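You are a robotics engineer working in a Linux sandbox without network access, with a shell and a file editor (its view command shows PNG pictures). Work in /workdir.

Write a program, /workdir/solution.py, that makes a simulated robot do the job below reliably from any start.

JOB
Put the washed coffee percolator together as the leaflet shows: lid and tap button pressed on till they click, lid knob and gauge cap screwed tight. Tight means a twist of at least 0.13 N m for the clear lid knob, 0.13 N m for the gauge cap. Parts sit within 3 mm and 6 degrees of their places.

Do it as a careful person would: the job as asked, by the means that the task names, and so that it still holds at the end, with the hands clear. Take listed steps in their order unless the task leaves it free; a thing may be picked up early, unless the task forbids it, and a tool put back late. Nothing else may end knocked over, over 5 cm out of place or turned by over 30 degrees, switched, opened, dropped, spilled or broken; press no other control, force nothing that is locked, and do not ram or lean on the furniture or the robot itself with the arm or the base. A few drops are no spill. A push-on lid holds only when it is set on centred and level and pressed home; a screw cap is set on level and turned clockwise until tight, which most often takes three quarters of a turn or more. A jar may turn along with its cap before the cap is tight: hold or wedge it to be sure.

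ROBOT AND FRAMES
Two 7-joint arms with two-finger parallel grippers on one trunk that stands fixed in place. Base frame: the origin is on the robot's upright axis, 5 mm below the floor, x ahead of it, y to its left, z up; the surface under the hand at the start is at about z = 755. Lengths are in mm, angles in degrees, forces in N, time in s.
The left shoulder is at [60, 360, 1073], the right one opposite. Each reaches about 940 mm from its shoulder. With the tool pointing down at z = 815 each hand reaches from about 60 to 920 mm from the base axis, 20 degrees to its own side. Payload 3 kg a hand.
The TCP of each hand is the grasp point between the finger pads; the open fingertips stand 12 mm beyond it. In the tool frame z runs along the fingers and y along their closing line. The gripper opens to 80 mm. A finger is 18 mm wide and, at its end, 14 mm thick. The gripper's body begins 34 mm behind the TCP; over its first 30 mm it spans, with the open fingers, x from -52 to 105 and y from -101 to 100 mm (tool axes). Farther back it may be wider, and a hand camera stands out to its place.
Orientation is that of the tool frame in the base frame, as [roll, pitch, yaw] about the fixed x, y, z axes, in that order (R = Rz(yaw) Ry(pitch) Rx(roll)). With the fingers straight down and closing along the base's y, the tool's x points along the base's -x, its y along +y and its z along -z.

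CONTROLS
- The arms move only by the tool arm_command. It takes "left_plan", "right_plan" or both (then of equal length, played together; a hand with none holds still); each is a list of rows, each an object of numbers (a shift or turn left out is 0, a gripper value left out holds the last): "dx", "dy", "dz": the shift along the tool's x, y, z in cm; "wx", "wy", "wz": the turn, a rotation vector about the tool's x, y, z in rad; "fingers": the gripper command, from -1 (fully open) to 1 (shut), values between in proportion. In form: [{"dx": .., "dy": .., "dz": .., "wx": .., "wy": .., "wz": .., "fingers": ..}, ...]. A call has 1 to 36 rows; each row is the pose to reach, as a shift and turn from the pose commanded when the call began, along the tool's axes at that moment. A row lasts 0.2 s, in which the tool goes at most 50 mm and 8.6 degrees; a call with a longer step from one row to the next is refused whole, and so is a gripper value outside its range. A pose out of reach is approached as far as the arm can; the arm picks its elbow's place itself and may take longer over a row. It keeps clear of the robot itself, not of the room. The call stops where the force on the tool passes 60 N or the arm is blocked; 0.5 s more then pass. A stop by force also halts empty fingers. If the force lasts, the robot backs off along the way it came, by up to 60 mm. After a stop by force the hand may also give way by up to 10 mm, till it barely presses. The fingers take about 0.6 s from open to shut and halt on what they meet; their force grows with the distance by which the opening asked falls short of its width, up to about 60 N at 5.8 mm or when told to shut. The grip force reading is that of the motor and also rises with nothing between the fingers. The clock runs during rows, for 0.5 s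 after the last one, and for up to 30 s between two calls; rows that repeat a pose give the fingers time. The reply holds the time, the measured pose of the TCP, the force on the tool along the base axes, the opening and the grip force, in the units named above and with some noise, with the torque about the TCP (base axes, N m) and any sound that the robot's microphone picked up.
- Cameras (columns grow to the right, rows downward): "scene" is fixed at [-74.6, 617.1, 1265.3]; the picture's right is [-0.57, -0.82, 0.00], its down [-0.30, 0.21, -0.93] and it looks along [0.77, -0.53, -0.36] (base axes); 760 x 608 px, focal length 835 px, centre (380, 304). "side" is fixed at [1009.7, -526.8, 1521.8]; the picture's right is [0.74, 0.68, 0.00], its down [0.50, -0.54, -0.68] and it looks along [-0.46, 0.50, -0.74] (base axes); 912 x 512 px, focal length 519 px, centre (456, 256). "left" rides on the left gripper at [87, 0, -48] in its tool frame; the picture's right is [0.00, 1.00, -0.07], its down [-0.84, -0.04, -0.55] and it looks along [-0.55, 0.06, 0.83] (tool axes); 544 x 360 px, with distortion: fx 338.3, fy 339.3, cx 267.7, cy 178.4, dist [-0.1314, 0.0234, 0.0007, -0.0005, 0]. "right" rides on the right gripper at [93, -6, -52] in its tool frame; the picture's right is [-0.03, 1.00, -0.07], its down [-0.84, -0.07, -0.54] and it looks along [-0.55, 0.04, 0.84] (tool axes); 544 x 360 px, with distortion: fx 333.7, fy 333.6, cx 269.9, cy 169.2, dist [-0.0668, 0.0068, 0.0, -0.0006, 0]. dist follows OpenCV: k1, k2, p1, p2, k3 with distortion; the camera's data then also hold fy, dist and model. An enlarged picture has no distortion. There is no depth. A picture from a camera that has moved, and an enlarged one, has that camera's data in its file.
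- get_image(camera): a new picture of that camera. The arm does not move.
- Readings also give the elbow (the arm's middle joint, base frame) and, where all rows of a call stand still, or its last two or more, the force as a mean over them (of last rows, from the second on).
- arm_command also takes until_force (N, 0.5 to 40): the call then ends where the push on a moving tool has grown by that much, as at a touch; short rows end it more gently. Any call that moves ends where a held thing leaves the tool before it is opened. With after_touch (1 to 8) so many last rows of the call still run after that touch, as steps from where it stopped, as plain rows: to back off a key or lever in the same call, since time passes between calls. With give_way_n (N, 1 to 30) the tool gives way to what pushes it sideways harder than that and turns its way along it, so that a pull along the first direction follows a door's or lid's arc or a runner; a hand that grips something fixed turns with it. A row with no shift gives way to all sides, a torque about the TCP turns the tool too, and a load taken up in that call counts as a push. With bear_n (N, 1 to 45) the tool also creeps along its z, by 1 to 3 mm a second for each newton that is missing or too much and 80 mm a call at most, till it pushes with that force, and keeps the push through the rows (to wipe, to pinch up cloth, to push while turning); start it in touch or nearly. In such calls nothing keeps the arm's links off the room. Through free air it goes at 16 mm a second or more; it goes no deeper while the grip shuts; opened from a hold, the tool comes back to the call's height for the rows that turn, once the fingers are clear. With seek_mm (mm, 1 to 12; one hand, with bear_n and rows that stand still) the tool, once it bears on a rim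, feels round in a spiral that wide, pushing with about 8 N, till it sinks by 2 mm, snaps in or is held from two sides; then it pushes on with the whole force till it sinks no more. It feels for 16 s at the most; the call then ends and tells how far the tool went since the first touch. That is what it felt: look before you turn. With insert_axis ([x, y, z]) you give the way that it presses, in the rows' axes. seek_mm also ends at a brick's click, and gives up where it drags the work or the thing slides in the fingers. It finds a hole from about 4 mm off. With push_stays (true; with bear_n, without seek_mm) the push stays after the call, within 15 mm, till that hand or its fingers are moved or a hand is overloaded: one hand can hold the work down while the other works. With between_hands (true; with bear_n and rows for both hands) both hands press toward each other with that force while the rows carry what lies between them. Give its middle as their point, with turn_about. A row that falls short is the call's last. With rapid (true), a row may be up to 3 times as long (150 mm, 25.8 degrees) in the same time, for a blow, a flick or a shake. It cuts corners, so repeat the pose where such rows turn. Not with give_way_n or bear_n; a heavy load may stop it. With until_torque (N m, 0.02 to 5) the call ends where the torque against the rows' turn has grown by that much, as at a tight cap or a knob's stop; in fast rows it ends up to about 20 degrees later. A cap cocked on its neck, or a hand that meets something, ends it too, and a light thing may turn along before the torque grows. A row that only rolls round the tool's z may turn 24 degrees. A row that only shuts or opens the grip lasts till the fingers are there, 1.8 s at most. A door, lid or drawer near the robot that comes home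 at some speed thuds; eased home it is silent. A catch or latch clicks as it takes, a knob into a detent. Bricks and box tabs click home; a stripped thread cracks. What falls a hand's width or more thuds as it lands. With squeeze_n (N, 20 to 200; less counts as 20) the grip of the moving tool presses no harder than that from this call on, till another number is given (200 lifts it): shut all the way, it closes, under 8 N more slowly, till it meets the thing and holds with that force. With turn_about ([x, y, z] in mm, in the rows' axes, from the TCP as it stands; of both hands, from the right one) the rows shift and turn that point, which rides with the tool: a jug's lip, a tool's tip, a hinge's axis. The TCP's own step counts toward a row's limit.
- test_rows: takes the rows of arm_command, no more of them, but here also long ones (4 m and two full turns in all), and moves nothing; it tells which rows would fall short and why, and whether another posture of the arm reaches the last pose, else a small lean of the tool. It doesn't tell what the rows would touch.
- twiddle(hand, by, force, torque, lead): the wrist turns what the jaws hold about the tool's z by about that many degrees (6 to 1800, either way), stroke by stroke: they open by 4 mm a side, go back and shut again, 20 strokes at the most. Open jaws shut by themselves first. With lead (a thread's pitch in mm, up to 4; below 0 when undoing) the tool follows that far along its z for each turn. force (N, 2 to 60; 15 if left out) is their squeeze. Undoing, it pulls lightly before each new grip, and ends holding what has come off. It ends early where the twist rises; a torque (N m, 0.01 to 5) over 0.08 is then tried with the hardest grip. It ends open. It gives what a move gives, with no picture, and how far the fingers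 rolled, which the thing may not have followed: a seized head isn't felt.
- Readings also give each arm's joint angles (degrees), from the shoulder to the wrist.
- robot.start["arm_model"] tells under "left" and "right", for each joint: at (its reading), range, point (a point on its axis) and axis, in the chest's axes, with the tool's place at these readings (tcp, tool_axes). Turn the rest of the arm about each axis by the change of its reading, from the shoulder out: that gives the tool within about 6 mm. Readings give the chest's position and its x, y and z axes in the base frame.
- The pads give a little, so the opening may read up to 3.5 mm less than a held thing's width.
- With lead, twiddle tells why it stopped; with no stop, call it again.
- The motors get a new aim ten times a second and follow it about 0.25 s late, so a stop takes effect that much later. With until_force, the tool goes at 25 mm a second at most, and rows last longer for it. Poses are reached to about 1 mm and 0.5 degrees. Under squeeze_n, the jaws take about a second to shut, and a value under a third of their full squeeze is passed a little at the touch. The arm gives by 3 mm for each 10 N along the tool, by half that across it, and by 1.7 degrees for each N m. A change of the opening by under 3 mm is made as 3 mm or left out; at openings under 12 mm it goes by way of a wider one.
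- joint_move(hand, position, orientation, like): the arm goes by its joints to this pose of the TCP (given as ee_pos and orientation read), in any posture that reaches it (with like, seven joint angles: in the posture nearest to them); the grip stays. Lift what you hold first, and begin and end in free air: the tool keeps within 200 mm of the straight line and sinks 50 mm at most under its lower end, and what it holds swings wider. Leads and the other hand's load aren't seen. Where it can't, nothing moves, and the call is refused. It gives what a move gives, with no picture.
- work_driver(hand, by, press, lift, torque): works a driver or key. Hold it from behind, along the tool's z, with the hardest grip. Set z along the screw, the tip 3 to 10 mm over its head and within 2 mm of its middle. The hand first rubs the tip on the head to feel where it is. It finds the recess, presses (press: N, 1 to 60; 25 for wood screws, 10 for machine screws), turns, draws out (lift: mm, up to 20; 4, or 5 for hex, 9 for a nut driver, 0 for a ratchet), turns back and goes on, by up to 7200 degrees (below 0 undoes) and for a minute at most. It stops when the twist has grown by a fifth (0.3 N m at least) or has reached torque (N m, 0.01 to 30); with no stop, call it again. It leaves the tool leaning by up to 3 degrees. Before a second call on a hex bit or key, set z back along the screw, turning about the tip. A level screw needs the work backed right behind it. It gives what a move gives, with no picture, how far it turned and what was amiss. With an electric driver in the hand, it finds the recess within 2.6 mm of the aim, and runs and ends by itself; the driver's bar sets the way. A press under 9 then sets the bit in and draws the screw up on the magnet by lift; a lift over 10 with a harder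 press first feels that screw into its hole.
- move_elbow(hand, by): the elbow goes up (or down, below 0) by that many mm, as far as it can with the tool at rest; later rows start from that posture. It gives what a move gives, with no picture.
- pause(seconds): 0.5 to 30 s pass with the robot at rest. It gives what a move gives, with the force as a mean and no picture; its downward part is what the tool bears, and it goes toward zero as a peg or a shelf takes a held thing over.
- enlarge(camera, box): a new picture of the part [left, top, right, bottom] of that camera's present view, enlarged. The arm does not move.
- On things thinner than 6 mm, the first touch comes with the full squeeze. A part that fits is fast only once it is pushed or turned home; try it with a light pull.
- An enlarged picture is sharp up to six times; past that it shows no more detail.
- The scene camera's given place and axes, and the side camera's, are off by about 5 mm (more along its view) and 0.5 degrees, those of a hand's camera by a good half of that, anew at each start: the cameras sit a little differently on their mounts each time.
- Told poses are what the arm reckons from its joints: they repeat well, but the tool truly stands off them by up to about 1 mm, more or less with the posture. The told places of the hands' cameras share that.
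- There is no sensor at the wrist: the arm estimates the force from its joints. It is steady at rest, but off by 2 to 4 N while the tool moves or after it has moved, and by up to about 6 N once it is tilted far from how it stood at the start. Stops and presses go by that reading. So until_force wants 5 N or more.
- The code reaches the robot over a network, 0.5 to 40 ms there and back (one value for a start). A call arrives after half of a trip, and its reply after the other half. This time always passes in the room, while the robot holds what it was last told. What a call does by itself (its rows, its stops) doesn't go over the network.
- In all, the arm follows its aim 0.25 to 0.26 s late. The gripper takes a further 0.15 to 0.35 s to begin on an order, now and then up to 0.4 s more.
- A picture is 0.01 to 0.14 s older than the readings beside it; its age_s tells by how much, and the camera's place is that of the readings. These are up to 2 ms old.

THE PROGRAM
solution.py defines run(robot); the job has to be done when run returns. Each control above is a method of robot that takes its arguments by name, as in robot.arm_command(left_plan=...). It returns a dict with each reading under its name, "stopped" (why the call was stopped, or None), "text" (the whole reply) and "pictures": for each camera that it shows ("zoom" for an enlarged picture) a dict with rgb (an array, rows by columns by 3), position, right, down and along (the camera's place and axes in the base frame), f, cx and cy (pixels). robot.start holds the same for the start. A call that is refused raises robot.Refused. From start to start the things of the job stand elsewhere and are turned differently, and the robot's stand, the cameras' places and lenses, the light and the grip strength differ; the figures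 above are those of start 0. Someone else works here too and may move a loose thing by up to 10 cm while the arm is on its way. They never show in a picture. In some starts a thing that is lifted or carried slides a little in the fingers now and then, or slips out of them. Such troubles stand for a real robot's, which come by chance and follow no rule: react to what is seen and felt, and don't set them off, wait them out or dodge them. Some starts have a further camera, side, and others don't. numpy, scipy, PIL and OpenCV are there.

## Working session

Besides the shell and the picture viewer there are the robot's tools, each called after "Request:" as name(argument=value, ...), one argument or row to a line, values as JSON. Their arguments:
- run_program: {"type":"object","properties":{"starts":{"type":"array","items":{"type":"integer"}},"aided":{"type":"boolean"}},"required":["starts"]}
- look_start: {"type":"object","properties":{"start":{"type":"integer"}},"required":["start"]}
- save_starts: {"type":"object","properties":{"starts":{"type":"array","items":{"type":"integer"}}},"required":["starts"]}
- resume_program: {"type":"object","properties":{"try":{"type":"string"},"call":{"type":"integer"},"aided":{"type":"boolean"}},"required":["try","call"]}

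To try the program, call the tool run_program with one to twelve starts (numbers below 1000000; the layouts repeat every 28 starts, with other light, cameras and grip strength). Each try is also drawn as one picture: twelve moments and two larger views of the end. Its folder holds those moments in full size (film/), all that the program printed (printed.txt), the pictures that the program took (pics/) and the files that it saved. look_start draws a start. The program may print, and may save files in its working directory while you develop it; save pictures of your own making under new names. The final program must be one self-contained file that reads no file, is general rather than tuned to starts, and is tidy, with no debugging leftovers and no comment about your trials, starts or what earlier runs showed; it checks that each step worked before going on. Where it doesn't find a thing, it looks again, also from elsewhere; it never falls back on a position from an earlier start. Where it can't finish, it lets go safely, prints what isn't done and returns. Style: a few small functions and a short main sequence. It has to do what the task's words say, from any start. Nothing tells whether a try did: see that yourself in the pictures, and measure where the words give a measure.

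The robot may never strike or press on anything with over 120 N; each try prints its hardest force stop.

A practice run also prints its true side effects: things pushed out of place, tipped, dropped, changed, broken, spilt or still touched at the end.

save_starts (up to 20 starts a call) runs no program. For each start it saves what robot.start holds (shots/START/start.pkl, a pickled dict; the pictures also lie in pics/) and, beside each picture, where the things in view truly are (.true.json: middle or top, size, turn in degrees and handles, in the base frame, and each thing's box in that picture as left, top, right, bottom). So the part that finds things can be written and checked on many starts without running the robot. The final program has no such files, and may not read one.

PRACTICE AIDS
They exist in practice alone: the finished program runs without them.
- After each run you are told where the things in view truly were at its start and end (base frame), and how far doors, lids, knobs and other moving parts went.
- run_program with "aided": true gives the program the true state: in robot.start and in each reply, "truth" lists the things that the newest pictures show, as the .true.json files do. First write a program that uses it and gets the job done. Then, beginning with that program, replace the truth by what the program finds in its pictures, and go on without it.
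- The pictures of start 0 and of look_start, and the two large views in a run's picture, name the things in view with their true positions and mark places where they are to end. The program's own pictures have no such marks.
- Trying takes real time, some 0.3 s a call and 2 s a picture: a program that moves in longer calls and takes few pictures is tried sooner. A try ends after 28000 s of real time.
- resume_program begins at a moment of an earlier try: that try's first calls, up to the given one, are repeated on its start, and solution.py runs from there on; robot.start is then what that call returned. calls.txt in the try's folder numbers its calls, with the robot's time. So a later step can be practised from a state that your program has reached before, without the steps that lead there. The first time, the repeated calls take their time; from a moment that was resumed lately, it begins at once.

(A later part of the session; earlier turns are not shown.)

```bash
cd /workdir; cat src/f_plan.py; cat dev/lg.sh dev/ll.sh dev/dbg2.py
```

```text
# ------------------------------------------------------------------ planning

# Opposite corners of boxes in the left tool's frame that cover the gripper, and a finger with the way that it shuts.
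# FOREARM: the middles of balls that cover it, along it and inward from the wrist.
GRIPPER = np.array([[(-22, -101, -100), (22, 101, -34)], [(-31, -55, -100), (31, 55, -37)],
                    [(-52, -20, -86), (0, 20, -40)], [(0, -22, -100), (106, 22, -48)],
                    [(-44, -44, -300), (44, 44, -100)], [(-62, 0, -145), (0, 68, -105)],
                    [(-12, -101, -122), (12, 0, -100)]])
FINGER = np.array([[(-9.5, -6, -4), (9.5, 14, 12)], [(-10, 0, -34), (10, 22, -4)]])
FOREARM = np.array([(0, 0), (0, 70), (-100, 55), (-200, 20)])
SLOPES = np.array([(0, 0, 1), (-.25, 0, 1), (-.6, 0, 1), (0, .3, 1), (0, -.3, 1)])
PLAY, HOVER, CAREFUL = 14, 30, 15

# way: the tool's poses at the work, straight above it, and in free air. A risk under 1 is small.
Plan = namedtuple("Plan", "risk hand way")


def droop(lean):
    """How far below the grasp point the leaning fingertips reach."""
    return 12 * np.cos(np.radians(lean)) + 9.5 * abs(np.sin(np.radians(lean)))


def around(pose, held):
    """Tool poses all round a part's axis, with the part at pose and, in the tool's frame, at held."""
    return [pose @ frame(axes=turn(angle * UP)) @ inv(held) for angle in range(0, 360, 15)]


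def grasps(bench, part, pose, lean, over=1.5):
    """Tool poses for taking a part that stands, lies or is upside down, with the fingertips so far over the ground."""
    shape = part.shape
    if 45 < tilt(pose) < 135:
        waist = .6 * shape.height
        points = apply(pose, np.outer(sorted({min(40, waist), waist, max(shape.height - 14, waist)}), UP))
        points[:, 2] = (points[:, 2] - 9).clip(apply(pose, shape.cloud)[:, 2].min() + over) + droop(lean)
        return [frame(point, attitude(bearing(pose[:3, 2]) + flip, lean))
                for point in (points[-1:] if lean else points) for flip in (0, 180)]
    if tilt(pose) > 90:
        pose = flipped(shape, pose)
    height = max(part.grip * bench.scale, droop(lean) + over)
    return around(pose, inv(frame(height * UP, attitude(180, lean))) @ frame(axes=bench.scale * np.eye(3)))


def strain(hand, pose):
    """How near a tool pose comes to the arm's limits; about 1 at them."""
    yaw, lean, roll = hand.angles(pose)
    wound, crossed = (yaw - hand.easy_yaw(pose)) / 145, min(pose[1, 3] * hand.sign, 0) / 170
    along, stretch = hand.forearm(pose)[1], hand.stretch(pose)
    hinge = np.cross(along, pose[:3, 2])
    bent = norm(hinge) + hinge @ unit(np.cross(UP, along))
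    limits = np.exp(np.minimum([(stretch - 10) / 6, -(stretch + 470) / 15, (.5 - bent) / .08], 16)).sum()
    wrist = wound ** 10 + .1 * wound ** 2 + (lean / 50) ** 2 + (lean / 72) ** 12 + (roll / 30) ** 2
    return limits + wrist + crossed ** 2 + hand.failures / 2


def clearance(hand, tool, lifts, points, opening):
    """For each lift of the tool, the gap between the gripper and the nearest of the points."""
    finger = FINGER + opening / 2 * Y
    boxes = np.float32(np.vstack([GRIPPER * [1, hand.sign, 1], finger, finger * [1, -1, 1]]))
    middles = np.float32((tool[:3, 3] + lifts) @ tool[:3, :3])[:, None] + boxes.mean(1)
    x, y, z = (abs(row - middles[..., k, None]) - np.ptp(boxes, axis=1)[:, k, None] / 2
               for k, row in enumerate(np.float32(tool[:3, :3].T @ points.T)))
    return np.maximum(np.maximum(x, y), z).min((1, 2), initial=99)


def arm_clearance(hand, tool, lifts, points):
    """The least gap between the forearm and the points over these lifts, softened since the arm picks its posture."""
    wrist, along = hand.forearm(tool)
    balls = wrist + FOREARM @ [along, hand.sign * unit(np.cross(tool[:3, 2], along))]
    return (cdist((balls + lifts[:, None]).reshape(-1, 3), points).min(initial=999) - 78 - 10 * hand.failures) / 4


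def danger(*gaps):
    """The risk of passing things by these gaps."""
    overlaps = np.negative(gaps).clip(None, 20)
    return (np.exp(overlaps / 4) + overlaps.clip(0)).sum()


def plan(bench, hand, tools, opening, load=None, rise=HOVER):
    """The safest of these tool poses, with a way from it straight up by rise and then on into free air.

    load is the shape and pose of a part that is in the fingers on that way.
    """
    shape, pose = load or (None, None)
    points = bench.obstacles(but=shape)
    points = points[norm((points - tools[0][:3, 3])[:, :2], axis=1) < 300]
    summit, best = np.vstack(bench.percolator())[:, 2].max(), Plan(np.inf, hand, [])
    for least, tool in sorted(((strain(hand, tool), tool) for tool in tools), key=first):
        if least >= best.risk:
            break
        belly = tool[2, 3] + (GRIPPER * tool[2, :3]).min(1).sum(1).min()
        lowest = min(belly - 25, tool[2, 3] - 37, apply(pose, shape.cloud)[:, 2].min() if load else np.inf)
        below = danger(belly - bench.pot[2, 3] - 3, *clearance(hand, tool, CENTRE[None], points, opening))
        for slope in SLOPES:
            if least + below + .1 * norm(slope[:2]) >= best.risk:
                continue
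            lifts = rise * UP + np.linspace(0, max(summit + 25 - lowest - rise, 2) * slope, 7)
            way = [tool, shifted(tool, lifts[0]), shifted(tool, lifts[-1])]
            gaps = [clearance(hand, tool, lifts, points, opening).min(),
                    arm_clearance(hand, tool, np.vstack([CENTRE, lifts[:3]]), points)]
            if load:
                x, y, z = (apply(inv(pose), points - lifts[:, None]) - shape.middle).T
                gaps.append(np.maximum(np.hypot(x, y) - shape.radius, abs(z) - shape.height / 2).min())
            risk = max(least, strain(hand, way[2])) + below + danger(*gaps) + .1 * norm(slope[:2])
            best = min(best, Plan(risk, hand, way), key=first)
    return best


def plan_insertion(bench, hand, load):
    """The way down to where a held part rests on the pot, or as far as the gripper has room."""
    part, held, _ = load
    pose, lifts = bench.place(part, part.rest - 3), grid([0], [0], np.arange(max(part.mouth - part.rest - 2, 1)))
    clear = clearance(hand, pose @ inv(held), lifts, apply(bench.place(part, 0), part.mark.cloud), part.width + PLAY)
    short = lifts[np.flatnonzero(clear < (6 if part.mark is RIM else 1)).max(initial=0)]
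    pose = shifted(pose, short)
    rise = bench.place(part, part.mouth + 15)[2, 3] - pose[2, 3]
    return plan(bench, hand, around(pose, held), part.width + PLAY, (part.shape, pose), rise)


def plan_laying(bench, hand, load, spot):
    """The way to lay a part on its side at a spot, turned so that it can be taken from there to be stood up."""
    part, held, taken = load
    lean, options = hand.angles(taken @ inv(held))[1] + 70 * (tilt(taken) > 135), []
    for yaw, taker in product(range(0, 360, 30), bench.hands):
        cloud = apply(frame(axes=attitude(yaw, lean)) @ held, part.shape.cloud)
        tool = frame(spot - [*cloud.mean(0)[:2], cloud[:, 2].min()], attitude(yaw, lean))
        retake = grasps(bench, part, tool @ held, -41)[0]
        options.append((strain(hand, tool) + strain(taker, retake), tool, taker, retake))
    plans = []
    for _, tool, taker, retake in sorted(options, key=first)[:5]:
        down, up = (plan(bench, either, [pose], part.width + PLAY, (part.shape, tool @ held), 20)
                    for either, pose in ((hand, tool), (taker, retake)))
        plans.append(down._replace(risk=down.risk + up.risk))
    return min(plans, key=first)


def plan_setting_down(bench, hand, load, elsewhere=True):
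    """The way down to a free place on a tray."""
    part, held, taken = load
    shares = grid(*[np.linspace(.15, .85, 22)] * 2)
    spots = np.vstack([a + shares @ [b - a, d - a] for a, b, _, d in bench.trays])
    spots[:, 2] = bench.ground(spots)
    room = KDTree(bench.obstacles(but=part.shape)[:, :2]).query(spots[:, :2])[0]
    if elsewhere:
        room = np.minimum(room, part.shape.radius + norm(spots - taken[:3, 3], axis=1) / 3)
    plans = []
    for spot in spots[peaks(room - 50 * ((spots[:, 1] - bench.pot[1, 3]) * hand.sign < 0), spots, 4, 50)]:
        pose = frame(spot, bench.pot[:3, :3])
        plans.append(plan_laying(bench, hand, load, spot) if tilt(taken) > 45 else
                     plan(bench, hand, around(pose, held), part.width + PLAY, (part.shape, pose), 20))
    return min(plans, key=first)


def plan_pick(bench, part, plan_next):
    """The hand and the grasp that are safest both for picking a part and for what follows.

    A small part that stands by a tray's rim may also be taken by its upper half.
    """
    pose, picks, plans = bench.loose[part.shape], [], []
    leans = (0, 3, 8, 16, 23, 29, 35) if tilt(pose) < 45 else (-45, -37, -25, 0, 24) if tilt(pose) < 135 else [-45]
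    styles = [(lean, 1.5) for lean in leans]
    if tilt(pose) < 45 and 18 < part.shape.height < 30:
        styles += [(0, 10.5), (12, 10.5), (23, 10.5)]
    for hand, (lean, over) in product(bench.hands, styles):
        tools = grasps(bench, part, pose, lean, over)
        for group in [tools] if len(tools) > 2 else zip(tools):
            risk, _, way = plan(bench, hand, group, part.width + 9, (part.shape, pose))
            picks.append(Plan(risk + (over > 5), hand, way))
    for risk, hand, way in sorted(picks, key=first):
        if not plans or risk < min(map(first, plans)):
            plans.append(Plan(risk + plan_next(bench, hand, Load(part, inv(way[0]) @ pose, pose)).risk, hand, way))
    return min(plans, key=first)


def plan_slide(bench, part):
    """The way for shut fingers onto a part's top, and the short shift that gives the part most room."""
    pose, others = bench.loose[part.shape], KDTree(bench.obstacles(but=part.shape))
    plans = [plan(bench, hand, grasps(bench, part, pose, lean, part.shape.height + 1), 0, (part.shape, pose))
             for hand, lean in product(bench.hands, (0, 12, 23))]
    shifts = [25 * heading(angle) for angle in range(0, 360, 15)]
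    return min(plans, key=first), max(shifts, key=lambda shift: others.query(pose[:3, 3] + shift)[0])


def plan_handle(bench, hand, turned=0):
    """The way to the pot's handle on the hand's side, leaning as far from the pot as there is room."""
    point = apply(bench.pot, 92 * heading(turned - HANDLE * hand.sign) + 177 * UP)
    tools = [frame(point, attitude(bearing(bench.pot[:3, 3] - point), lean)) for lean in (52, 42, 32)]
    return min((plan(bench, hand, [tool], 74) for tool in tools), key=lambda planned: max(planned.risk, 3))


def pot_shifts(bench, margin=70):
    """The shifts after which the pot stands clear of all else, and by that margin between the trays."""
    others, skin = KDTree(bench.surroundings()), np.vstack(bench.percolator())[::3]
    shifts = [length * heading(angle) for length in range(35, 145, 15) for angle in range(0, 360, 10)]
    return [shift for shift in shifts if bench.inset(bench.pot[:3, 3] + shift) > margin
            and all(others.query(skin + share * shift, distance_upper_bound=11)[0].min() > 10 for share in (1, .6))]
#!/bin/bash
# lg.sh run from to : compact log between call numbers
awk -v a=${2:-0} -v b=${3:-99999} '{n=substr($1,2)+0} n>=a&&n<=b' /workdir/runs/$1/log.txt | grep -v -e "\['hardest press[^,]*,[^,]*$" -e 'fit check_pot' -e " pot \[" | sed -e "s/ t[0-9]* */ /; s/\.0\([],]\)/\1/g; s/[{}',]//g; s/  */ /g; s/\[ /[/g; s/ \]/]/g; s/ yaw [-0-9.]*$//; s/stopped in row \([0-9]*\) ([a-z]* hand): the \(force\|torque\).*/STOP \2]/; s/until_//; s/.head pan.*//" | cut -c1-${W:-190} | head -${N:-70}
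#!/bin/bash
# ll.sh run pattern-start count : compact log from the first line that matches
sed -n "/$2/,\$p" /workdir/runs/$1/log.txt | grep -v "search\|fit check_pot\|until_torque" | awk '!(/fit take_hold/ && ++k%2)' | sed -e "s/ t[0-9]* */ /; s/\.0\([],]\)/\1/g; s/[{}',]//g; s/  */ /g; s/\[ /[/g; s/ \]/]/g; s/ z\[.*//; s/stopped in row \([0-9]*\) ([a-z]* hand): the \(force\|torque\).*/STOP]/; s/until_//" | cut -c1-${W:-125} | head -${3:-40}


# ---------------- dev instrumentation
import pickle, time, sys, traceback
np.set_printoptions(precision=2, suppress=True, linewidth=200)
MAXA=5; TRUTH={}; ST=dict(n=0,t=0,k=0,bench=None); LOG=open('log.txt','w'); FITS=open('fits.pkl','wb'); JL=open('joints.txt','w')
NM={LID:'percolator lid',STEM:'pump stem',BASKET:'coffee basket',SPREADER:'spreader plate',TUBE:'gauge tube',BUTTON:'tap button',KNOB:'clear lid knob',COLLAR:'brass collar',CAP:'gauge cap',SPRING:'basket spring'}
SN={v:k for k,v in list(globals().items()) if isinstance(v,Shape)}
def log(*a): print('#%d t%.0f'%(ST['n'],ST['t']),*a,file=LOG,flush=True)
def tr(shape):
    t=TRUTH.get(NM.get(shape)); return '' if not t else 'true %s tilt %s z%s yaw %s'%(t['centre'],t.get('tilt'),t.get('foot_top_z'),t.get('yaw'))
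class Spy:
    def __init__(s,robot):
        s.robot=robot; s.start=robot.start; s.Refused=robot.Refused; s.see(robot.start)
    def see(s,r):
        ST['t']=r.get('t',ST['t'])
        for t in r.get('truth') or []: TRUTH[t['name']]=t
    def __getattr__(s,name):
        def call(**k):
            r=getattr(s.robot,name)(**k); ST['n']+=1; s.see(r)
            if name=='arm_command':
                side='left' if 'left_plan' in k else 'right'; o={a:b for a,b in k.items() if 'plan' not in a and a!='insert_axis'}
                ex=[l[:130] for l in r['text'].split('\n') if not l.startswith(('left_','right_','chest','t:','stops so')) and 'joints allow' not in l and 'hardest press' not in l and 'head pan' not in l]
                if o or ex or set(k[side+'_plan'][0])=={'wz','dz'} and len(k[side+'_plan'])==1: log('  ',side,o,np.array(r[side+'_ee_pos']),'yaw %.0f'%wrap(r[side+'_orientation'][2]-180),'F',r[side+'_force'],'Tz',r[side+'_ft_torque'][2],'w',r[side+'_gripper_width'],ex or '')
                print([ST['n'],side,*[list(r[side+q]) for q in('_ee_pos','_orientation','_joint angles','_elbow')],'leant' in r['text']],file=JL,flush=True)
                if abs(r[side+'_joint angles'][2])>100 and 'squeeze_n' in k: log('  swung',side,r[side+'_joint angles'])
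            if name=='joint_move': log('  joint_move',k['hand'],r[k['hand']+'_joint angles'],r['stopped'])
            return r
        return call
def pack(v): return dict(rgb=cv2.imencode('.png',v.rgb)[1],f=v.f,centre=v.centre,camera=v.camera,open=cv2.imencode('.png',v.open)[1],side=v.hand.side)
_fit=fit
def fit(views,shape,pose,freedom,about=None):
    p,f=_fit(views,shape,pose,freedom,about); who=sys._getframe(1).f_code.co_name
    if who in('<listcomp>','<dictcomp>','fit_resting'): who=sys._getframe(2).f_code.co_name
    if who=='see_load': ST.setdefault('fs',[]).append(f)
    if who not in('search','vet'):
        A=np.eye(3) if about is None else about[:3,:3]
        if who!='see_load' or ST.get('last')!=ST['n']:
            ST['last']=ST['n']; pickle.dump((ST['n'],who,SN[shape],[pack(v) for v in views],pose,freedom,about,p,f),FITS); FITS.flush()
            log(' fit',who,SN[shape],f,'d',(apply(p,shape.middle)-apply(pose,shape.middle))@A,'at',apply(p,shape.middle).round(1),'tilt %.1f'%tilt(p),tr(shape))
    return p,f
def spy(name,after):
    f=globals()[name]
    def g(*a,**k):
        r=f(*a,**k); after(r,*a); return r
    globals()[name]=g
def showplan(tag):
    def a(r,*_):
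        if sys._getframe(2).f_code.co_name not in('plan_pick','risk','remedies'): log(' ',tag,r.hand.side,'risk %.2f'%r.risk,r.way[0][:3,3],r.hand.angles(r.way[0]),'up',(r.way[2]-r.way[0])[:3,3].round())
    return a
for n in('plan_pick','plan_insertion','plan_setting_down'): spy(n,showplan(n))
spy('search',lambda r,b,st,sh,ti: log(' search',SN[sh],'%.2f'%r[0],*([apply(r[1],sh.middle).round(),'tilt %.0f'%tilt(r[1])] if r[1] is not None else []),tr(sh)))
spy('carry_pot',lambda r,b,a,s: log(' carried pot',a,s))
spy('see_load',lambda r,b,h: log(' load',r[1][:3,3],'swing %.1f'%np.degrees(np.arctan2(r[1][0,2],-r[1][2,2])),'at',apply(h.pose@r[1],r[0].shape.middle).round(1),'H',np.array(ST['fs'][-6:]).mean(1)))
spy('slide',lambda r,*a: log(' slid',a[3],tr(COLLAR)))
def potlog(r,b,*_):
    t=TRUTH.get('coffee percolator'); log(' pot',b.pot[:3,3],'S %.3f face %.1f'%(b.scale,bearing(b.pot[:3,0])),*(['true',(np.array(t['centre'])-25.4*b.scale*heading(t['yaw']-90))[:2],t['foot_top_z'][0],wrap(t['yaw']-90)] if t else []))
spy('check_pot',potlog)
def tc(r,a,b):
    log(' tray_change %.4f'%r); cv2.imwrite('lift%d.png'%ST['n'],np.hstack([cv2.resize(np.uint8(v.rgb[...,::-1]*(.5+.5*v.open[...,None])),(400,265)) for v in(a,b)])); pickle.dump([pack(a),pack(b)],open('lift%d.pkl'%ST['n'],'wb'))
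spy('tray_change',tc)
_rem=remedies
def remedies(b,p,k):
    r=list(_rem(b,p,k)); log(' remedies',[('%.1f'%min(k,99),f.func.__name__[:5],f.args[1].name[-6:] if f.args[1] else f.args[2][:2].round().tolist()) for k,f in r]); return r
_mount=mount
def mount(b,part,again):
    if again>=MAXA: raise SystemExit("too many attempts")
    log('==',part.name,'again' if again else '')
    pickle.dump(dict(pot=b.pot,leaflet=b.backdrop[0][[0,1,2,-1,-2,len(LEAFLET)//2]],trays=b.trays,fitted=len(b.fitted),loose={SN[k]:v for k,v in b.loose.items()},surveys=b.surveys,hands=[(h.mount,h.bias) for h in b.hands]),open('state%d.pkl'%ST['n'],'wb'))
    try: _mount(b,part,again)
    except Trouble as e: log('!! TROUBLE',e,'@',[f.name for f in traceback.extract_tb(e.__traceback__)][2:],tr(part.shape)); raise
    log(' done',tr(part.shape))
_run=run
def run(robot):
    t0=time.process_time()
    try: _run(Spy(robot))
    except SystemExit as e: print(e)
    print('t',ST['t'],'calls',ST['n'],'cpu %.0f'%(time.process_time()-t0))
```

```bash
cd /workdir; ls runs/061_start202; W=200 N=60 dev/lg.sh 061_start202
```

```text
calls.txt
film
film.png
fits.pkl
joints.txt
log.txt
pics
printed.txt
solution.py
state142.pkl
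state171.pkl
state30.pkl
state70.pkl
state99.pkl
#4 fit find_pot RIM [0.61 0.22] d [0.52 -0.71 1.12] at [750.5 99.3 953.7] tilt 0.0 
#30 == pump stem 
#58 search LID 0.41 [827. -161. 775.] tilt 0 true [827 -161 775] tilt 0 z[759 791]
#58 search STEM 0.00 [623. 19. 830.] tilt 3 true [732 458 771] tilt 95 z[738 804]
#58 search STEM 0.06 [730. 462. 799.] tilt 75 true [732 458 771] tilt 95 z[738 804]
#58 search BASKET 0.32 [687. 288. 780.] tilt 0 true [687 288 780] tilt 0 z[759 800]
#58 search SPREADER 0.27 [726. 425. 772.] tilt 4 true [725 425 771] tilt 5 z[757 784]
#58 search TUBE 0.31 [720. -219. 823.] tilt 0 true [720 -219 822] tilt 0 z[759 886]
#58 search BUTTON 0.54 [645. -127. 770.] tilt 0 true [645 -127 770] tilt 0 z[759 781]
#58 search KNOB 0.24 [729. -100. 773.] tilt 0 true [728 -100 773] tilt 0 z[759 787]
#58 search COLLAR 0.57 [604. 292. 764.] tilt 0 true [604 292 764] tilt 0 z[759 768]
#58 search CAP 0.44 [655. -212. 773.] tilt 0 true [655 -212 772] tilt 0 z[759 785]
#58 search SOCKET 0.31 [726. -235. 769.] tilt 0 
#58 search SPRING 0.30 [808. 253. 768.] tilt 0 true [807 254 768] tilt 0 z[759 778]
#58 plan_pick left risk 4.00 [668.56 460.23 819.32] [1.26 0. 0.] up [0. 0. 218.]
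#64 fit see_part STEM [0.44 0.4] d [-2.12 2.56 1.56] at [727.8 464.1 800.9] tilt 75.0 true [732 458 771] tilt 95 z[738 804]
#64 fit see_part STEM [0.44 0.39] d [1.2 2.78 0.01] at [731.1 464.4 797.5] tilt 75.0 true [732 458 771] tilt 95 z[738 804]
#66 left force: 6 [669.4 463.8 817.] yaw 1 F [-1.5 -0.8 0.9] Tz 0.04 w 23.3 
#67 left squeeze_n: 60 [669.5 463.8 817.] yaw 1 F [-1.4 -0.8 0.7] Tz 0.03 w 0.0 
#67 !! TROUBLE the fingers missed the pump stem @ [fetch pick take_hold confirm] true [732 458 771] tilt 95 z[738 804]
#70 == pump stem again
#98 search LID 0.41 [828. -162. 775.] tilt 0 true [827 -161 775] tilt 0 z[759 791]
#98 search STEM 0.00 [671. 323. 837.] tilt 0 true [732 458 771] tilt 95 z[738 804]
#98 search STEM 0.00 [618. -53. 767.] tilt 96 true [732 458 771] tilt 95 z[738 804]
#98 search BASKET 0.31 [687. 288. 780.] tilt 0 true [687 288 780] tilt 0 z[759 800]
#98 search SPREADER 0.29 [726. 424. 771.] tilt 5 true [725 425 771] tilt 5 z[757 784]
#98 search TUBE 0.24 [721. -219. 823.] tilt 0 true [720 -219 822] tilt 0 z[759 886]
#98 search BUTTON 0.57 [645. -127. 770.] tilt 0 true [645 -127 770] tilt 0 z[759 781]
#98 search KNOB 0.22 [729. -100. 773.] tilt 0 true [728 -100 773] tilt 0 z[759 787]
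#98 search COLLAR 0.56 [604. 292. 764.] tilt 0 true [604 292 764] tilt 0 z[759 768]
#98 search CAP 0.43 [655. -212. 772.] tilt 0 true [655 -212 772] tilt 0 z[759 785]
#98 search SPRING 0.27 [807. 253. 768.] tilt 0 true [807 254 768] tilt 0 z[759 778]
#98 !! TROUBLE the pump stem is not to be seen @ [need] true [732 458 771] tilt 95 z[738 804]
#99 == pump stem again
#127 search LID 0.40 [828. -162. 774.] tilt 0 true [827 -161 775] tilt 0 z[759 791]
#127 search STEM 0.00 [602. 300. 836.] tilt 0 true [732 458 771] tilt 95 z[738 804]
#127 search STEM 0.04 [731. 454. 788.] tilt 83 true [732 458 771] tilt 95 z[738 804]
#127 search BASKET 0.31 [687. 288. 780.] tilt 0 true [687 288 780] tilt 0 z[759 800]
#127 search SPREADER 0.35 [726. 425. 772.] tilt 5 true [725 425 771] tilt 5 z[757 784]
#127 search TUBE 0.28 [720. -219. 823.] tilt 0 true [720 -219 822] tilt 0 z[759 886]
#127 search BUTTON 0.57 [645. -127. 770.] tilt 0 true [645 -127 770] tilt 0 z[759 781]
#127 search KNOB 0.26 [728. -100. 773.] tilt 0 true [728 -100 773] tilt 0 z[759 787]
#127 search COLLAR 0.55 [605. 292. 764.] tilt 0 true [604 292 764] tilt 0 z[759 768]
#127 search CAP 0.47 [655. -212. 772.] tilt 0 true [655 -212 772] tilt 0 z[759 785]
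#127 search SPRING 0.32 [807. 254. 768.] tilt 0 true [807 254 768] tilt 0 z[759 778]
#127 plan_pick left risk 8.51 [667.8 446.8 799.11] [6.9 0. 0.] up [0. 0. 219.]
#127 remedies [(2.4 move_ p stem) (17.5 move_ plate) (4.9 g [-96 -80]) (4.9 g [-27 -75]) (4.9 g [40 -69]) (4.9 g [-108 -19]) (4.9 g [-47 -17])]
#127 plan_pick left risk 0.86 [667.8 446.8 799.11] [6.9 0. 0.] up [0. 0. 219.]
#133 fit see_part STEM [0.46 0.44] d [-7.29 9.1 -2.57] at [723.3 463.5 785.7] tilt 85.4 true [732 458 771] tilt 95 z[738 804]
#133 fit see_part STEM [0.46 0.42] d [-8.86 8.83 -0.03] at [721.7 463.2 787.1] tilt 83.3 true [732 458 771] tilt 95 z[738 804]
#135 left force: 6 [659.2 454.8 797.4] yaw 8 F [-1.1 -1.2 1.1] Tz 0.11 w 24.1 
#139 left squeeze_n: 60 [659.2 453.3 797.1] yaw 9 F [-0.4 -1.4 -0.6] Tz 0.1 w 0.0 
#139 !! TROUBLE the fingers missed the pump stem @ [fetch move_aside pick take_hold confirm] true [732 458 771] tilt 95 z[738 804]
#142 == pump stem again
#170 search LID 0.38 [828. -161. 775.] tilt 0 true [827 -161 775] tilt 0 z[759 791]
#170 search STEM 0.00 [649. -210. 836.] tilt 0 true [732 458 771] tilt 95 z[738 804]
#170 search STEM 0.00 [630. 465. 784.] tilt 82 true [732 458 771] tilt 95 z[738 804]
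#170 search BASKET 0.31 [687. 288. 780.] tilt 0 true [687 288 780] tilt 0 z[759 800]
#170 search SPREADER 0.23 [726. 424. 769.] tilt 0 true [725 425 771] tilt 5 z[757 784]
#170 search TUBE 0.16 [721. -219. 823.] tilt 0 true [720 -219 822] tilt 0 z[759 886]
```

```bash
cd /workdir; W=200 N=60 dev/lg.sh 061_start174 | grep -v search
```

```text
#4 fit find_pot RIM [0.55 0.26] d [2.58 -4.08 0.31] at [747.6 100.9 952.9] tilt 0.0 
#30 == pump stem 
#58 plan_pick left risk 4.94 [664.31 365.53 802.06] [35.55 24. 0.] up [0. 0. 220.]
#58 remedies [(2.5 move_ p stem) (11.3 move_ plate) (4.9 g [-84 -71]) (4.9 g [-11 -64]) (4.9 g [73 -61]) (5.0 g [-108 -19]) (5.0 g [-47 -17])]
#58 plan_pick left risk 0.95 [703.27 393.37 792.96] [35.55 0. 0.] up [0. 0. 223.]
#64 fit see_part STEM [0.48 0.39] d [-2.4 -5.27 -0.35] at [713.3 397. 787.6] tilt 82.2 true [719 400 775] tilt 92 z[747 804]
#64 fit see_part STEM [0.48 0.39] d [-2.24 -5.21 0.01] at [713.5 397.1 787.3] tilt 82.4 true [719 400 775] tilt 92 z[747 804]
#66 left force: 6 [701.7 387.8 792.7] yaw 38 F [-0.4 -0.5 0.1] Tz 0.19 w 20.3 
#70 left squeeze_n: 60 [701.9 388. 792.5] yaw 38 F [-0.5 0.1 -0.5] Tz 0.07 w 0.0 
#70 !! TROUBLE the fingers missed the pump stem @ [fetch move_aside pick take_hold confirm] true [719 400 775] tilt 92 z[747 804]
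#73 == pump stem again
#101 plan_pick left risk 17.03 [670.84 360.66 781.02] [38.73 24. 0.] up [0. 0. 235.]
#101 remedies [(4.4 move_ p stem) (7.6 move_ plate) (6.9 g [-84 -71]) (6.9 g [-11 -64]) (6.9 g [73 -61]) (6.9 g [-108 -19]) (6.9 g [-47 -17]) (16.4 g [-121 -70]) (16.4 g [-61 -73]) (16.4 g [-0 -65]) (
#101 plan_pick left risk 2.87 [750.81 424.8 779.64] [38.73 0. 0.] up [0. 0. 237.]
#107 fit see_part STEM [0.56 0.51] d [0.5 0.71 -3.35] at [721.1 401.2 772.7] tilt 90.5 true [719 400 775] tilt 92 z[747 804]
#107 fit see_part STEM [0.58 0.5] d [-1.55 -0.74 -0.1] at [719. 399.8 776.5] tilt 91.4 true [719 400 775] tilt 92 z[747 804]
#109 left force: 6 [748.9 423.9 780.6] yaw 40 F [-1.5 0.9 1.3] Tz 0.03 w 16.0 
#113 left squeeze_n: 60 [749.3 424.3 780.9] yaw 39 F [-1.4 1 -0.7] Tz -0.03 w 8.4 
#116 tray_change 0.0174
#117 left force: 6 [749.6 424.7 780.7] yaw 39 F [-2.3 1.2 0.6] Tz 0.13 w 8.4 
#119 !! TROUBLE the pump stem is stuck fast in the trays rim @ [fetch move_aside pick try_lifting] true [717 398 771] tilt 95 z[738 804]
```

```bash
cd /workdir; cat src/b_shapes.py src/c_vis.py
```

```text
# ------------------------------------------------------------------ the percolator

RIM = Shape([(67.9, 208.6), (65.3, 208.6)], [0, 1], {0: 1, 1: -1})
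BODY = Shape([(0, 45), (67.9, 45), (67.9, 208.6), (65.3, 208.6), (65.3, 50), (0, 50)], [2])
SOCKET = Shape([(0, 0), (10, 0), (10, 19), (6.3, 19), (6.3, 1), (0, 1)], [1, 2, 3])
GAUGE = Shape([(0, 153.7), (12.5, 153.7), (12.5, 171.3), (9.6, 171.3), (9.6, 178.1), (8.8, 179), (6.5, 177.6),
               (6.5, 155), (0, 155)], [1, 2, 3, 4, 6])
TAP = Shape([(0, 28), (5.5, 28), (11.6, 44), (11.6, 73.7), (6.8, 73.7), (6.8, 82), (5.4, 83.5), (0, 83.5)],
            [1, 3, 4, 5, 6])
STEM = Shape([(0, 0), (17.5, 0), (19.4, 1.4), (19.4, 7.3), (4.9, 15.1), (4.9, 63.7), (9.7, 67.5), (9.7, 69.5),
              (4.9, 69.5), (4.9, 158.8), (2.8, 160.9), (0, 160.9)], [2, 7, 10])
SPRING = Shape([(0, 0), (8.5, 0), (8.5, 18.6), (0, 18.6)], [1, 2])
COLLAR = Shape([(0, 0), (13.5, 0), (13.4, 9.6), (6.5, 9.6), (5.6, 8.6), (5.6, .5), (0, .5)], [1, 2, 3, 4])
BASKET = Shape([(0, 0), (50.5, .5), (50.5, 41.6), (48, 41.6), (48, 2.8), (8.6, 2.8), (8.6, 42), (5.7, 42),
                (5.7, 3), (0, 3)], [1, 2, 3, 5, 6, 7])
SPREADER = Shape([(0, 0), (52.3, 0), (52.3, 2.8), (10.5, 2.8), (10.5, 17.4), (5.7, 17.4), (5.7, 1), (0, 1)],
                 [1, 2, 3, 4, 5])
LID = Shape([(0, 0), (64.8, 0), (64.8, 7.4), (70.8, 7.4), (70.8, 10.2), (20.1, 11.6), (20.1, 25.3), (14.4, 25.3),
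             (14.4, 32.5), (11.6, 33.4), (11.6, 20), (0, 20)], [3, 4, 5, 6, 7, 8, 9])
KNOB = Shape([(0, 0), (17.8, 0), (18.2, 9.3), (15, 9.3), (18.3, 9.3), (18.5, 17.9), (17.6, 21), (15.9, 23.8),
              (12.8, 26.4), (9, 28.2), (0, 29.3)], [1, 2, 3], clear=9.3)
TUBE = Shape([(0, 0), (5.8, 0), (5.8, 131), (4.8, 132), (0, 132)], [1, 2, 3])
CAP = Shape([(0, 0), (13.4, 0), (13.4, 23.3), (13.1, 25.6), (11.7, 27.1), (0, 27.1)], [1, 3, 4])
BUTTON = Shape([(0, 0), (12.6, 0), (12.6, 19.4), (0, 22.3)], [1, 2])
COVER = Shape(LID.profile + [0, 201.4], LID.rings)
FOOT = Shape([*STEM.profile[:5], (0, 15.1)], [2, 3])
GREEN, TINTS = (-.5, 1, -.5), {BUTTON: (5, -5, 0), COLLAR: (5, 0, -5)}

# The pot's frame has its origin on the table and its x axis toward the tap.
CENTRE, AT_GAUGE, AT_TAP, HANDLE = np.zeros(3), 97.4 * heading(42.8), 112.3 * X, 97.3
POT = [Shape([(76, 0), (76, 50), (68, 50), (68, 208.6), (65, 208.6)], []).cloud,
       *[block((68, 100), (-28, 28), (171, 182)) @ turn(side * UP) for side in (-HANDLE, HANDLE)],
       np.vstack([TAP.cloud + AT_TAP, block((76, 105), (-9, 9), (45, 65))]),
       np.vstack([GAUGE.cloud + AT_GAUGE, SPRING.cloud + .8 * AT_GAUGE + 152 * UP]),
       np.vstack([BUTTON.cloud + share * AT_GAUGE + 51 * UP for share in (.8, 1)])]
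LEAFLET = grid([0], range(-230, 231, 10), range(-16, 330, 8))
LEAFLET[:, 0] = .53 * LEAFLET[:, 2].clip(0)
COUNTER = grid([95], range(-700, 701, 12), range(-30, 100, 15))

# grip: the grasp point's height over the part's base, and width: the part's width there. site and mark: where on
# the pot it goes, and what shows that place. mouth, rest and seat: the heights of its base as it meets the pot, when
# it is set on, and when it is home. fastened: whether it is pressed or screwed home. tilts: how it may lie.
Part = namedtuple("Part", "name shape grip width site mark mouth rest seat fastened tilts")
PARTS = [Part("pump stem", STEM, 151, 10, CENTRE, RIM, 209, 45, 45, False, (96, 90, 82, 73)),
         Part("basket spring", SPRING, 16, 17, CENTRE, RIM, 206, 114.5, 114.5, False, (90,)),
         Part("brass collar", COLLAR, 13, 27, CENTRE, RIM, 206, 134, 134, False, (90,)),
         Part("coffee basket", BASKET, 42, 17, CENTRE, RIM, 206, 144, 144, False, (90,)),
         Part("spreader plate", SPREADER, 17, 21, CENTRE, RIM, 206, 186, 186, False, ()),
         Part("lid", LID, 26.5, 41, CENTRE, RIM, 209, 202.3, 201, True, ()),
         Part("lid knob", KNOB, 15, 37, CENTRE, COVER, 234, 233.6, 226.7, True, (90, 180)),
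         Part("gauge tube", TUBE, 126, 12, AT_GAUGE, GAUGE, 179, 68, 60.5, False, (90, 85)),
         Part("gauge cap", CAP, 23, 27, AT_GAUGE, GAUGE, 193, 177.5, 171.3, True, (90, 180)),
         Part("tap button", BUTTON, 18, 25, AT_TAP, TAP, 84, 75.5, 73.7, True, (90, 180))]


# ------------------------------------------------------------------ seeing

# Gradients and edge maps are kept as whole multiples of this, to save memory.
GRAIN = np.float32(1 / 127)


class View:
    """A hand camera's picture with its colour gradients."""

    def __init__(self, picture, hand):
        self.rgb, self.f, self.hand = picture["rgb"], picture["f"], hand
        self.centre, self.size = np.array([picture["cx"], picture["cy"]]) - .5, np.array(self.rgb.shape[1::-1])
        self.given = camera_pose(picture)
        smooth = cv2.GaussianBlur(22 * np.sqrt(np.float32(self.rgb) + 30), (0, 0), 1)
        gx, gy = (cv2.Sobel(smooth, -1, dx, 1 - dx) / 8 for dx in (1, 0))
        self.gradients = np.int16(np.rint([gx / GRAIN, gy / GRAIN]))
        self.noise = max(.25, np.percentile(np.sqrt((gx ** 2 + gy ** 2).sum(2)), 25))
        self.open = np.pad(np.ones(self.size[::-1] - 6, np.uint8), 3)

    @property
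    def camera(self):
        """The transform from the base frame to the camera's."""
        return inv(shifted(self.given @ self.hand.mount, self.hand.bias))

    def pixels(self, points):
        """Where points, given in the camera's frame, show."""
        return self.centre + self.f * points[..., :2] / np.maximum(points[..., 2:], 1)

    def index(self, pixels):
        return tuple(np.clip(pixels[..., k] + .5, 0, self.size[k] - 1).astype(int) for k in (1, 0))

    def shown(self, points):
        """The share of these points of the base frame that can be seen."""
        return self.open[self.index(self.pixels(apply(self.camera, points)))].mean()

    def cover(self, points):
        """Leave out the part of the picture that a known thing fills."""
        hull = cv2.convexHull(np.int32(self.pixels(apply(self.camera, points)).clip(-9999, 9999)))
        cv2.polylines(cv2.fillConvexPoly(self.open, hull, 0), [hull], True, 0, 7)

    def colours(self, points):
        """The shares of red, green and blue at points of the base frame; zero where they do not show."""
        index = self.index(self.pixels(apply(self.camera, points)))
        rgb = cv2.blur(self.rgb, (3, 3))[index] + 8.
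        return rgb / rgb.sum(-1, keepdims=True) * self.open[index][..., None]

    def outline(self, shape, pose, spacing=5):
        """The edge rows of a shape at pose, in the camera's frame, spacing pixels apart."""
        return shape.outline(inv(pose)[:3, 3], spacing / self.f)

    def trace(self, rows, pose):
        """Pixels and normals of edge rows."""
        pixels = self.pixels(apply(pose, rows[:, :3]))
        along = self.pixels(apply(pose, rows[:, :3] + .1 * rows[:, 3:6])) - pixels
        return pixels, unit(along)[:, ::-1] * [1, -1]

    def strength(self, across, along):
        """How surely, from 0 to 1, there is an edge with these gradients across and along it."""
        aligned = np.clip((across ** 2 - 3 * along ** 2) / (across ** 2 + along ** 2 + 1e-6), 0, 1)
        return aligned * across ** 2 / (across ** 2 + 9 * self.noise ** 2) * np.sqrt(across / (across + 4))

    def edges(self, pixels, normals, lit, reach):
        """Offsets and strengths of the edges met along each normal."""
        steps = np.arange(-reach, reach + .1, .5)
        spots = np.float32(pixels[:, None] + steps[:, None] * normals[:, None])
        gx, gy = (cv2.remap(g, spots, None, cv2.INTER_CUBIC) * GRAIN for g in self.gradients)
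        nx, ny = normals.T[:, :, None, None]
        slope = gx * nx + gy * ny
        across, along = norm(slope, axis=2), norm(gx * ny - gy * nx, axis=2)[:, 1:-1]
        before, here, after = across[:, :-2], across[:, 1:-1], across[:, 2:]
        peak = (here > before) & (here >= after) & (slope.sum(2)[:, 1:-1] * lit[:, None] >= 0)
        offset = steps[1:-1] + peak * .25 * (before - after) / np.minimum(before - 2 * here + after, -1e-6)
        return offset, peak * self.strength(here, along)

    @cached_property
    def ridges(self):
        """For 12 normals, how much more each pixel is an edge than its surroundings are."""
        gx, gy = self.gradients * GRAIN
        slopes = [norm(gx * nx + gy * ny, axis=2) for nx, ny, _ in map(heading, range(0, 180, 15))]
        maps = (self.strength(slopes[k], slopes[k - 6]) / GRAIN for k in range(12))
        return np.int8([np.rint(cv2.GaussianBlur(m, (0, 0), .8) - cv2.GaussianBlur(m, (0, 0), 12)) for m in maps])

    def match(self, rows, pose, shifts):
        """How well edge rows lie on the picture's edges, for each shift of their pose in the base frame."""
        camera = self.camera
        normals = self.trace(rows, camera @ pose)[1]
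        row, col = self.index(self.pixels(apply(camera @ pose, rows[:, :3]) + (shifts @ camera[:3, :3].T)[:, None]))
        ridges = self.ridges[np.rint(bearing(normals.T) / 15).astype(int) % 12, row, col] * GRAIN
        return (ridges * self.open[row, col]).mean(1)


def camera_pose(picture):
    return frame(picture["position"], np.column_stack([picture[k] for k in ("right", "down", "along")]))


def sweep(views, shape, pose, shifts):
    """How well a shape shows in each view, for each shift of its pose."""
    scores = np.zeros((len(views), len(shifts)))
    tiles = shifts[:, :2] // 100 @ [1000, 1]
    for tile in np.unique(tiles):
        group = shifts[tiles == tile]
        there = shifted(pose, group.mean(0))
        for view, score in zip(views, scores):
            if view.shown(group + apply(pose, shape.middle)) or view.shown(apply(there, shape.cloud[::9])):
                rows = view.outline(shape, view.camera @ there, 3)
                score[tiles == tile] = view.match(rows[::len(rows) // 90 + 1], there, group - group.mean(0))
    return scores


def peaks(scores, spots, count, apart=15):
    """The indices of the best spots that lie apart from each other."""
    scores, best = scores.copy(), []
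    for _ in range(count):
        best.append(scores.argmax())
        scores[norm(spots - spots[best[-1]], axis=1) < apart] = -9
    return best


def adjust(scene, x, slack):
    """Lay outlines on the pictures' edges, starting up to about slack pixels off.

    scene(x) lists (view, shape, pose in the camera's frame) for the unknowns x, each expected
    within about 1 of zero. Returns x and, for each entry, the share of its outline that is found.
    """
    count = len(x)
    for step, blur in enumerate(np.geomspace(slack, .7, 9)):
        entries = scene(x)
        if step % 4 == 0:
            outlines = [view.outline(shape, pose) for view, shape, pose in entries]
        nudged = [scene(x + dx) for dx in 1e-3 * np.eye(count)]
        terms = []
        for i, ((view, _, pose), rows) in enumerate(zip(entries, outlines)):
            pixels, normals = view.trace(rows, pose)
            offset, strength = view.edges(pixels, normals, rows[:, 6], round(3 * blur) + 2)
            moved = np.array([view.pixels(apply(other[i][2], rows[:, :3])) for other in nudged])
            shown = view.open[view.index(pixels)]
            terms.append((offset, strength * shown[:, None], 1e3 * ((moved - pixels) * normals).sum(2).T,
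                          shown, np.full(len(rows), i)))
        offset, strength, rate, shown, entry = map(np.concatenate, zip(*terms))
        dx = np.zeros(count)
        for _ in range(6):
            pull = strength * np.exp(-.5 * ((offset - (rate @ dx)[:, None]) / blur) ** 2)
            total = pull.sum(1)
            found = total / (total + .15)
            weighted = rate.T * found / (4 * blur ** 2)
            aim = (pull * offset).sum(1) / (total + 1e-9)
            dx = np.linalg.solve(weighted @ rate + np.eye(count), weighted @ aim - x)
        x = x + dx
    return x, np.bincount(entry, found) / np.maximum(np.bincount(entry, shown), 10)


def fit(views, shape, pose, freedom, about=None):
    """Find a shape near a pose. freedom: the likely shifts and turns, in the frame about."""
    about = frame(apply(pose, shape.middle)) if about is None else about
    basis = np.diag(np.pad(freedom, (0, 6 - len(freedom))))[np.flatnonzero(freedom)]
    cameras, local = [view.camera for view in views], inv(about) @ pose

    def placed(x):
        move = x @ basis
        return about @ frame(move[:3], turn(move[3:])) @ local

    trials = grid(*[np.linspace(-3, 3, 2 * min(int(4 * f), 12) + 1) * f * (f >= .25) for f in freedom[:3]])
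    starts = trials @ np.linalg.pinv(basis)[:3]
    scores = sweep(views, shape, pose, trials @ about[:3, :3].T).mean(0) * (1 - .03 * (starts ** 2).sum(1))
    x, found = adjust(lambda x: [(v, shape, c @ placed(x)) for v, c in zip(views, cameras)], starts[scores.argmax()], 4)
    return placed(x), found


def fit_resting(views, shape, pose, spread, ground):
    """Find a part near a pose: resting on the ground, unless it shows clearly better otherwise."""
    seen, found = fit(views, shape, pose, [spread, spread, 2.5, 4, 4, 4])
    lying = 45 < tilt(pose) < 135
    if not lying:
        pose = frame(pose[:3, 3], between(pose[:3, 2], pose[:3, 2] * UP) @ pose[:3, :3])
    pose = shifted(pose, (ground - apply(pose, shape.cloud)[:, 2].min()) * UP)
    resting, shown = fit(views, shape, pose, [spread, spread, .2 if lying else .5, lying, lying, 4 * lying])
    return (resting, shown) if shown.mean() > .82 * found.mean() else (seen, found)
```

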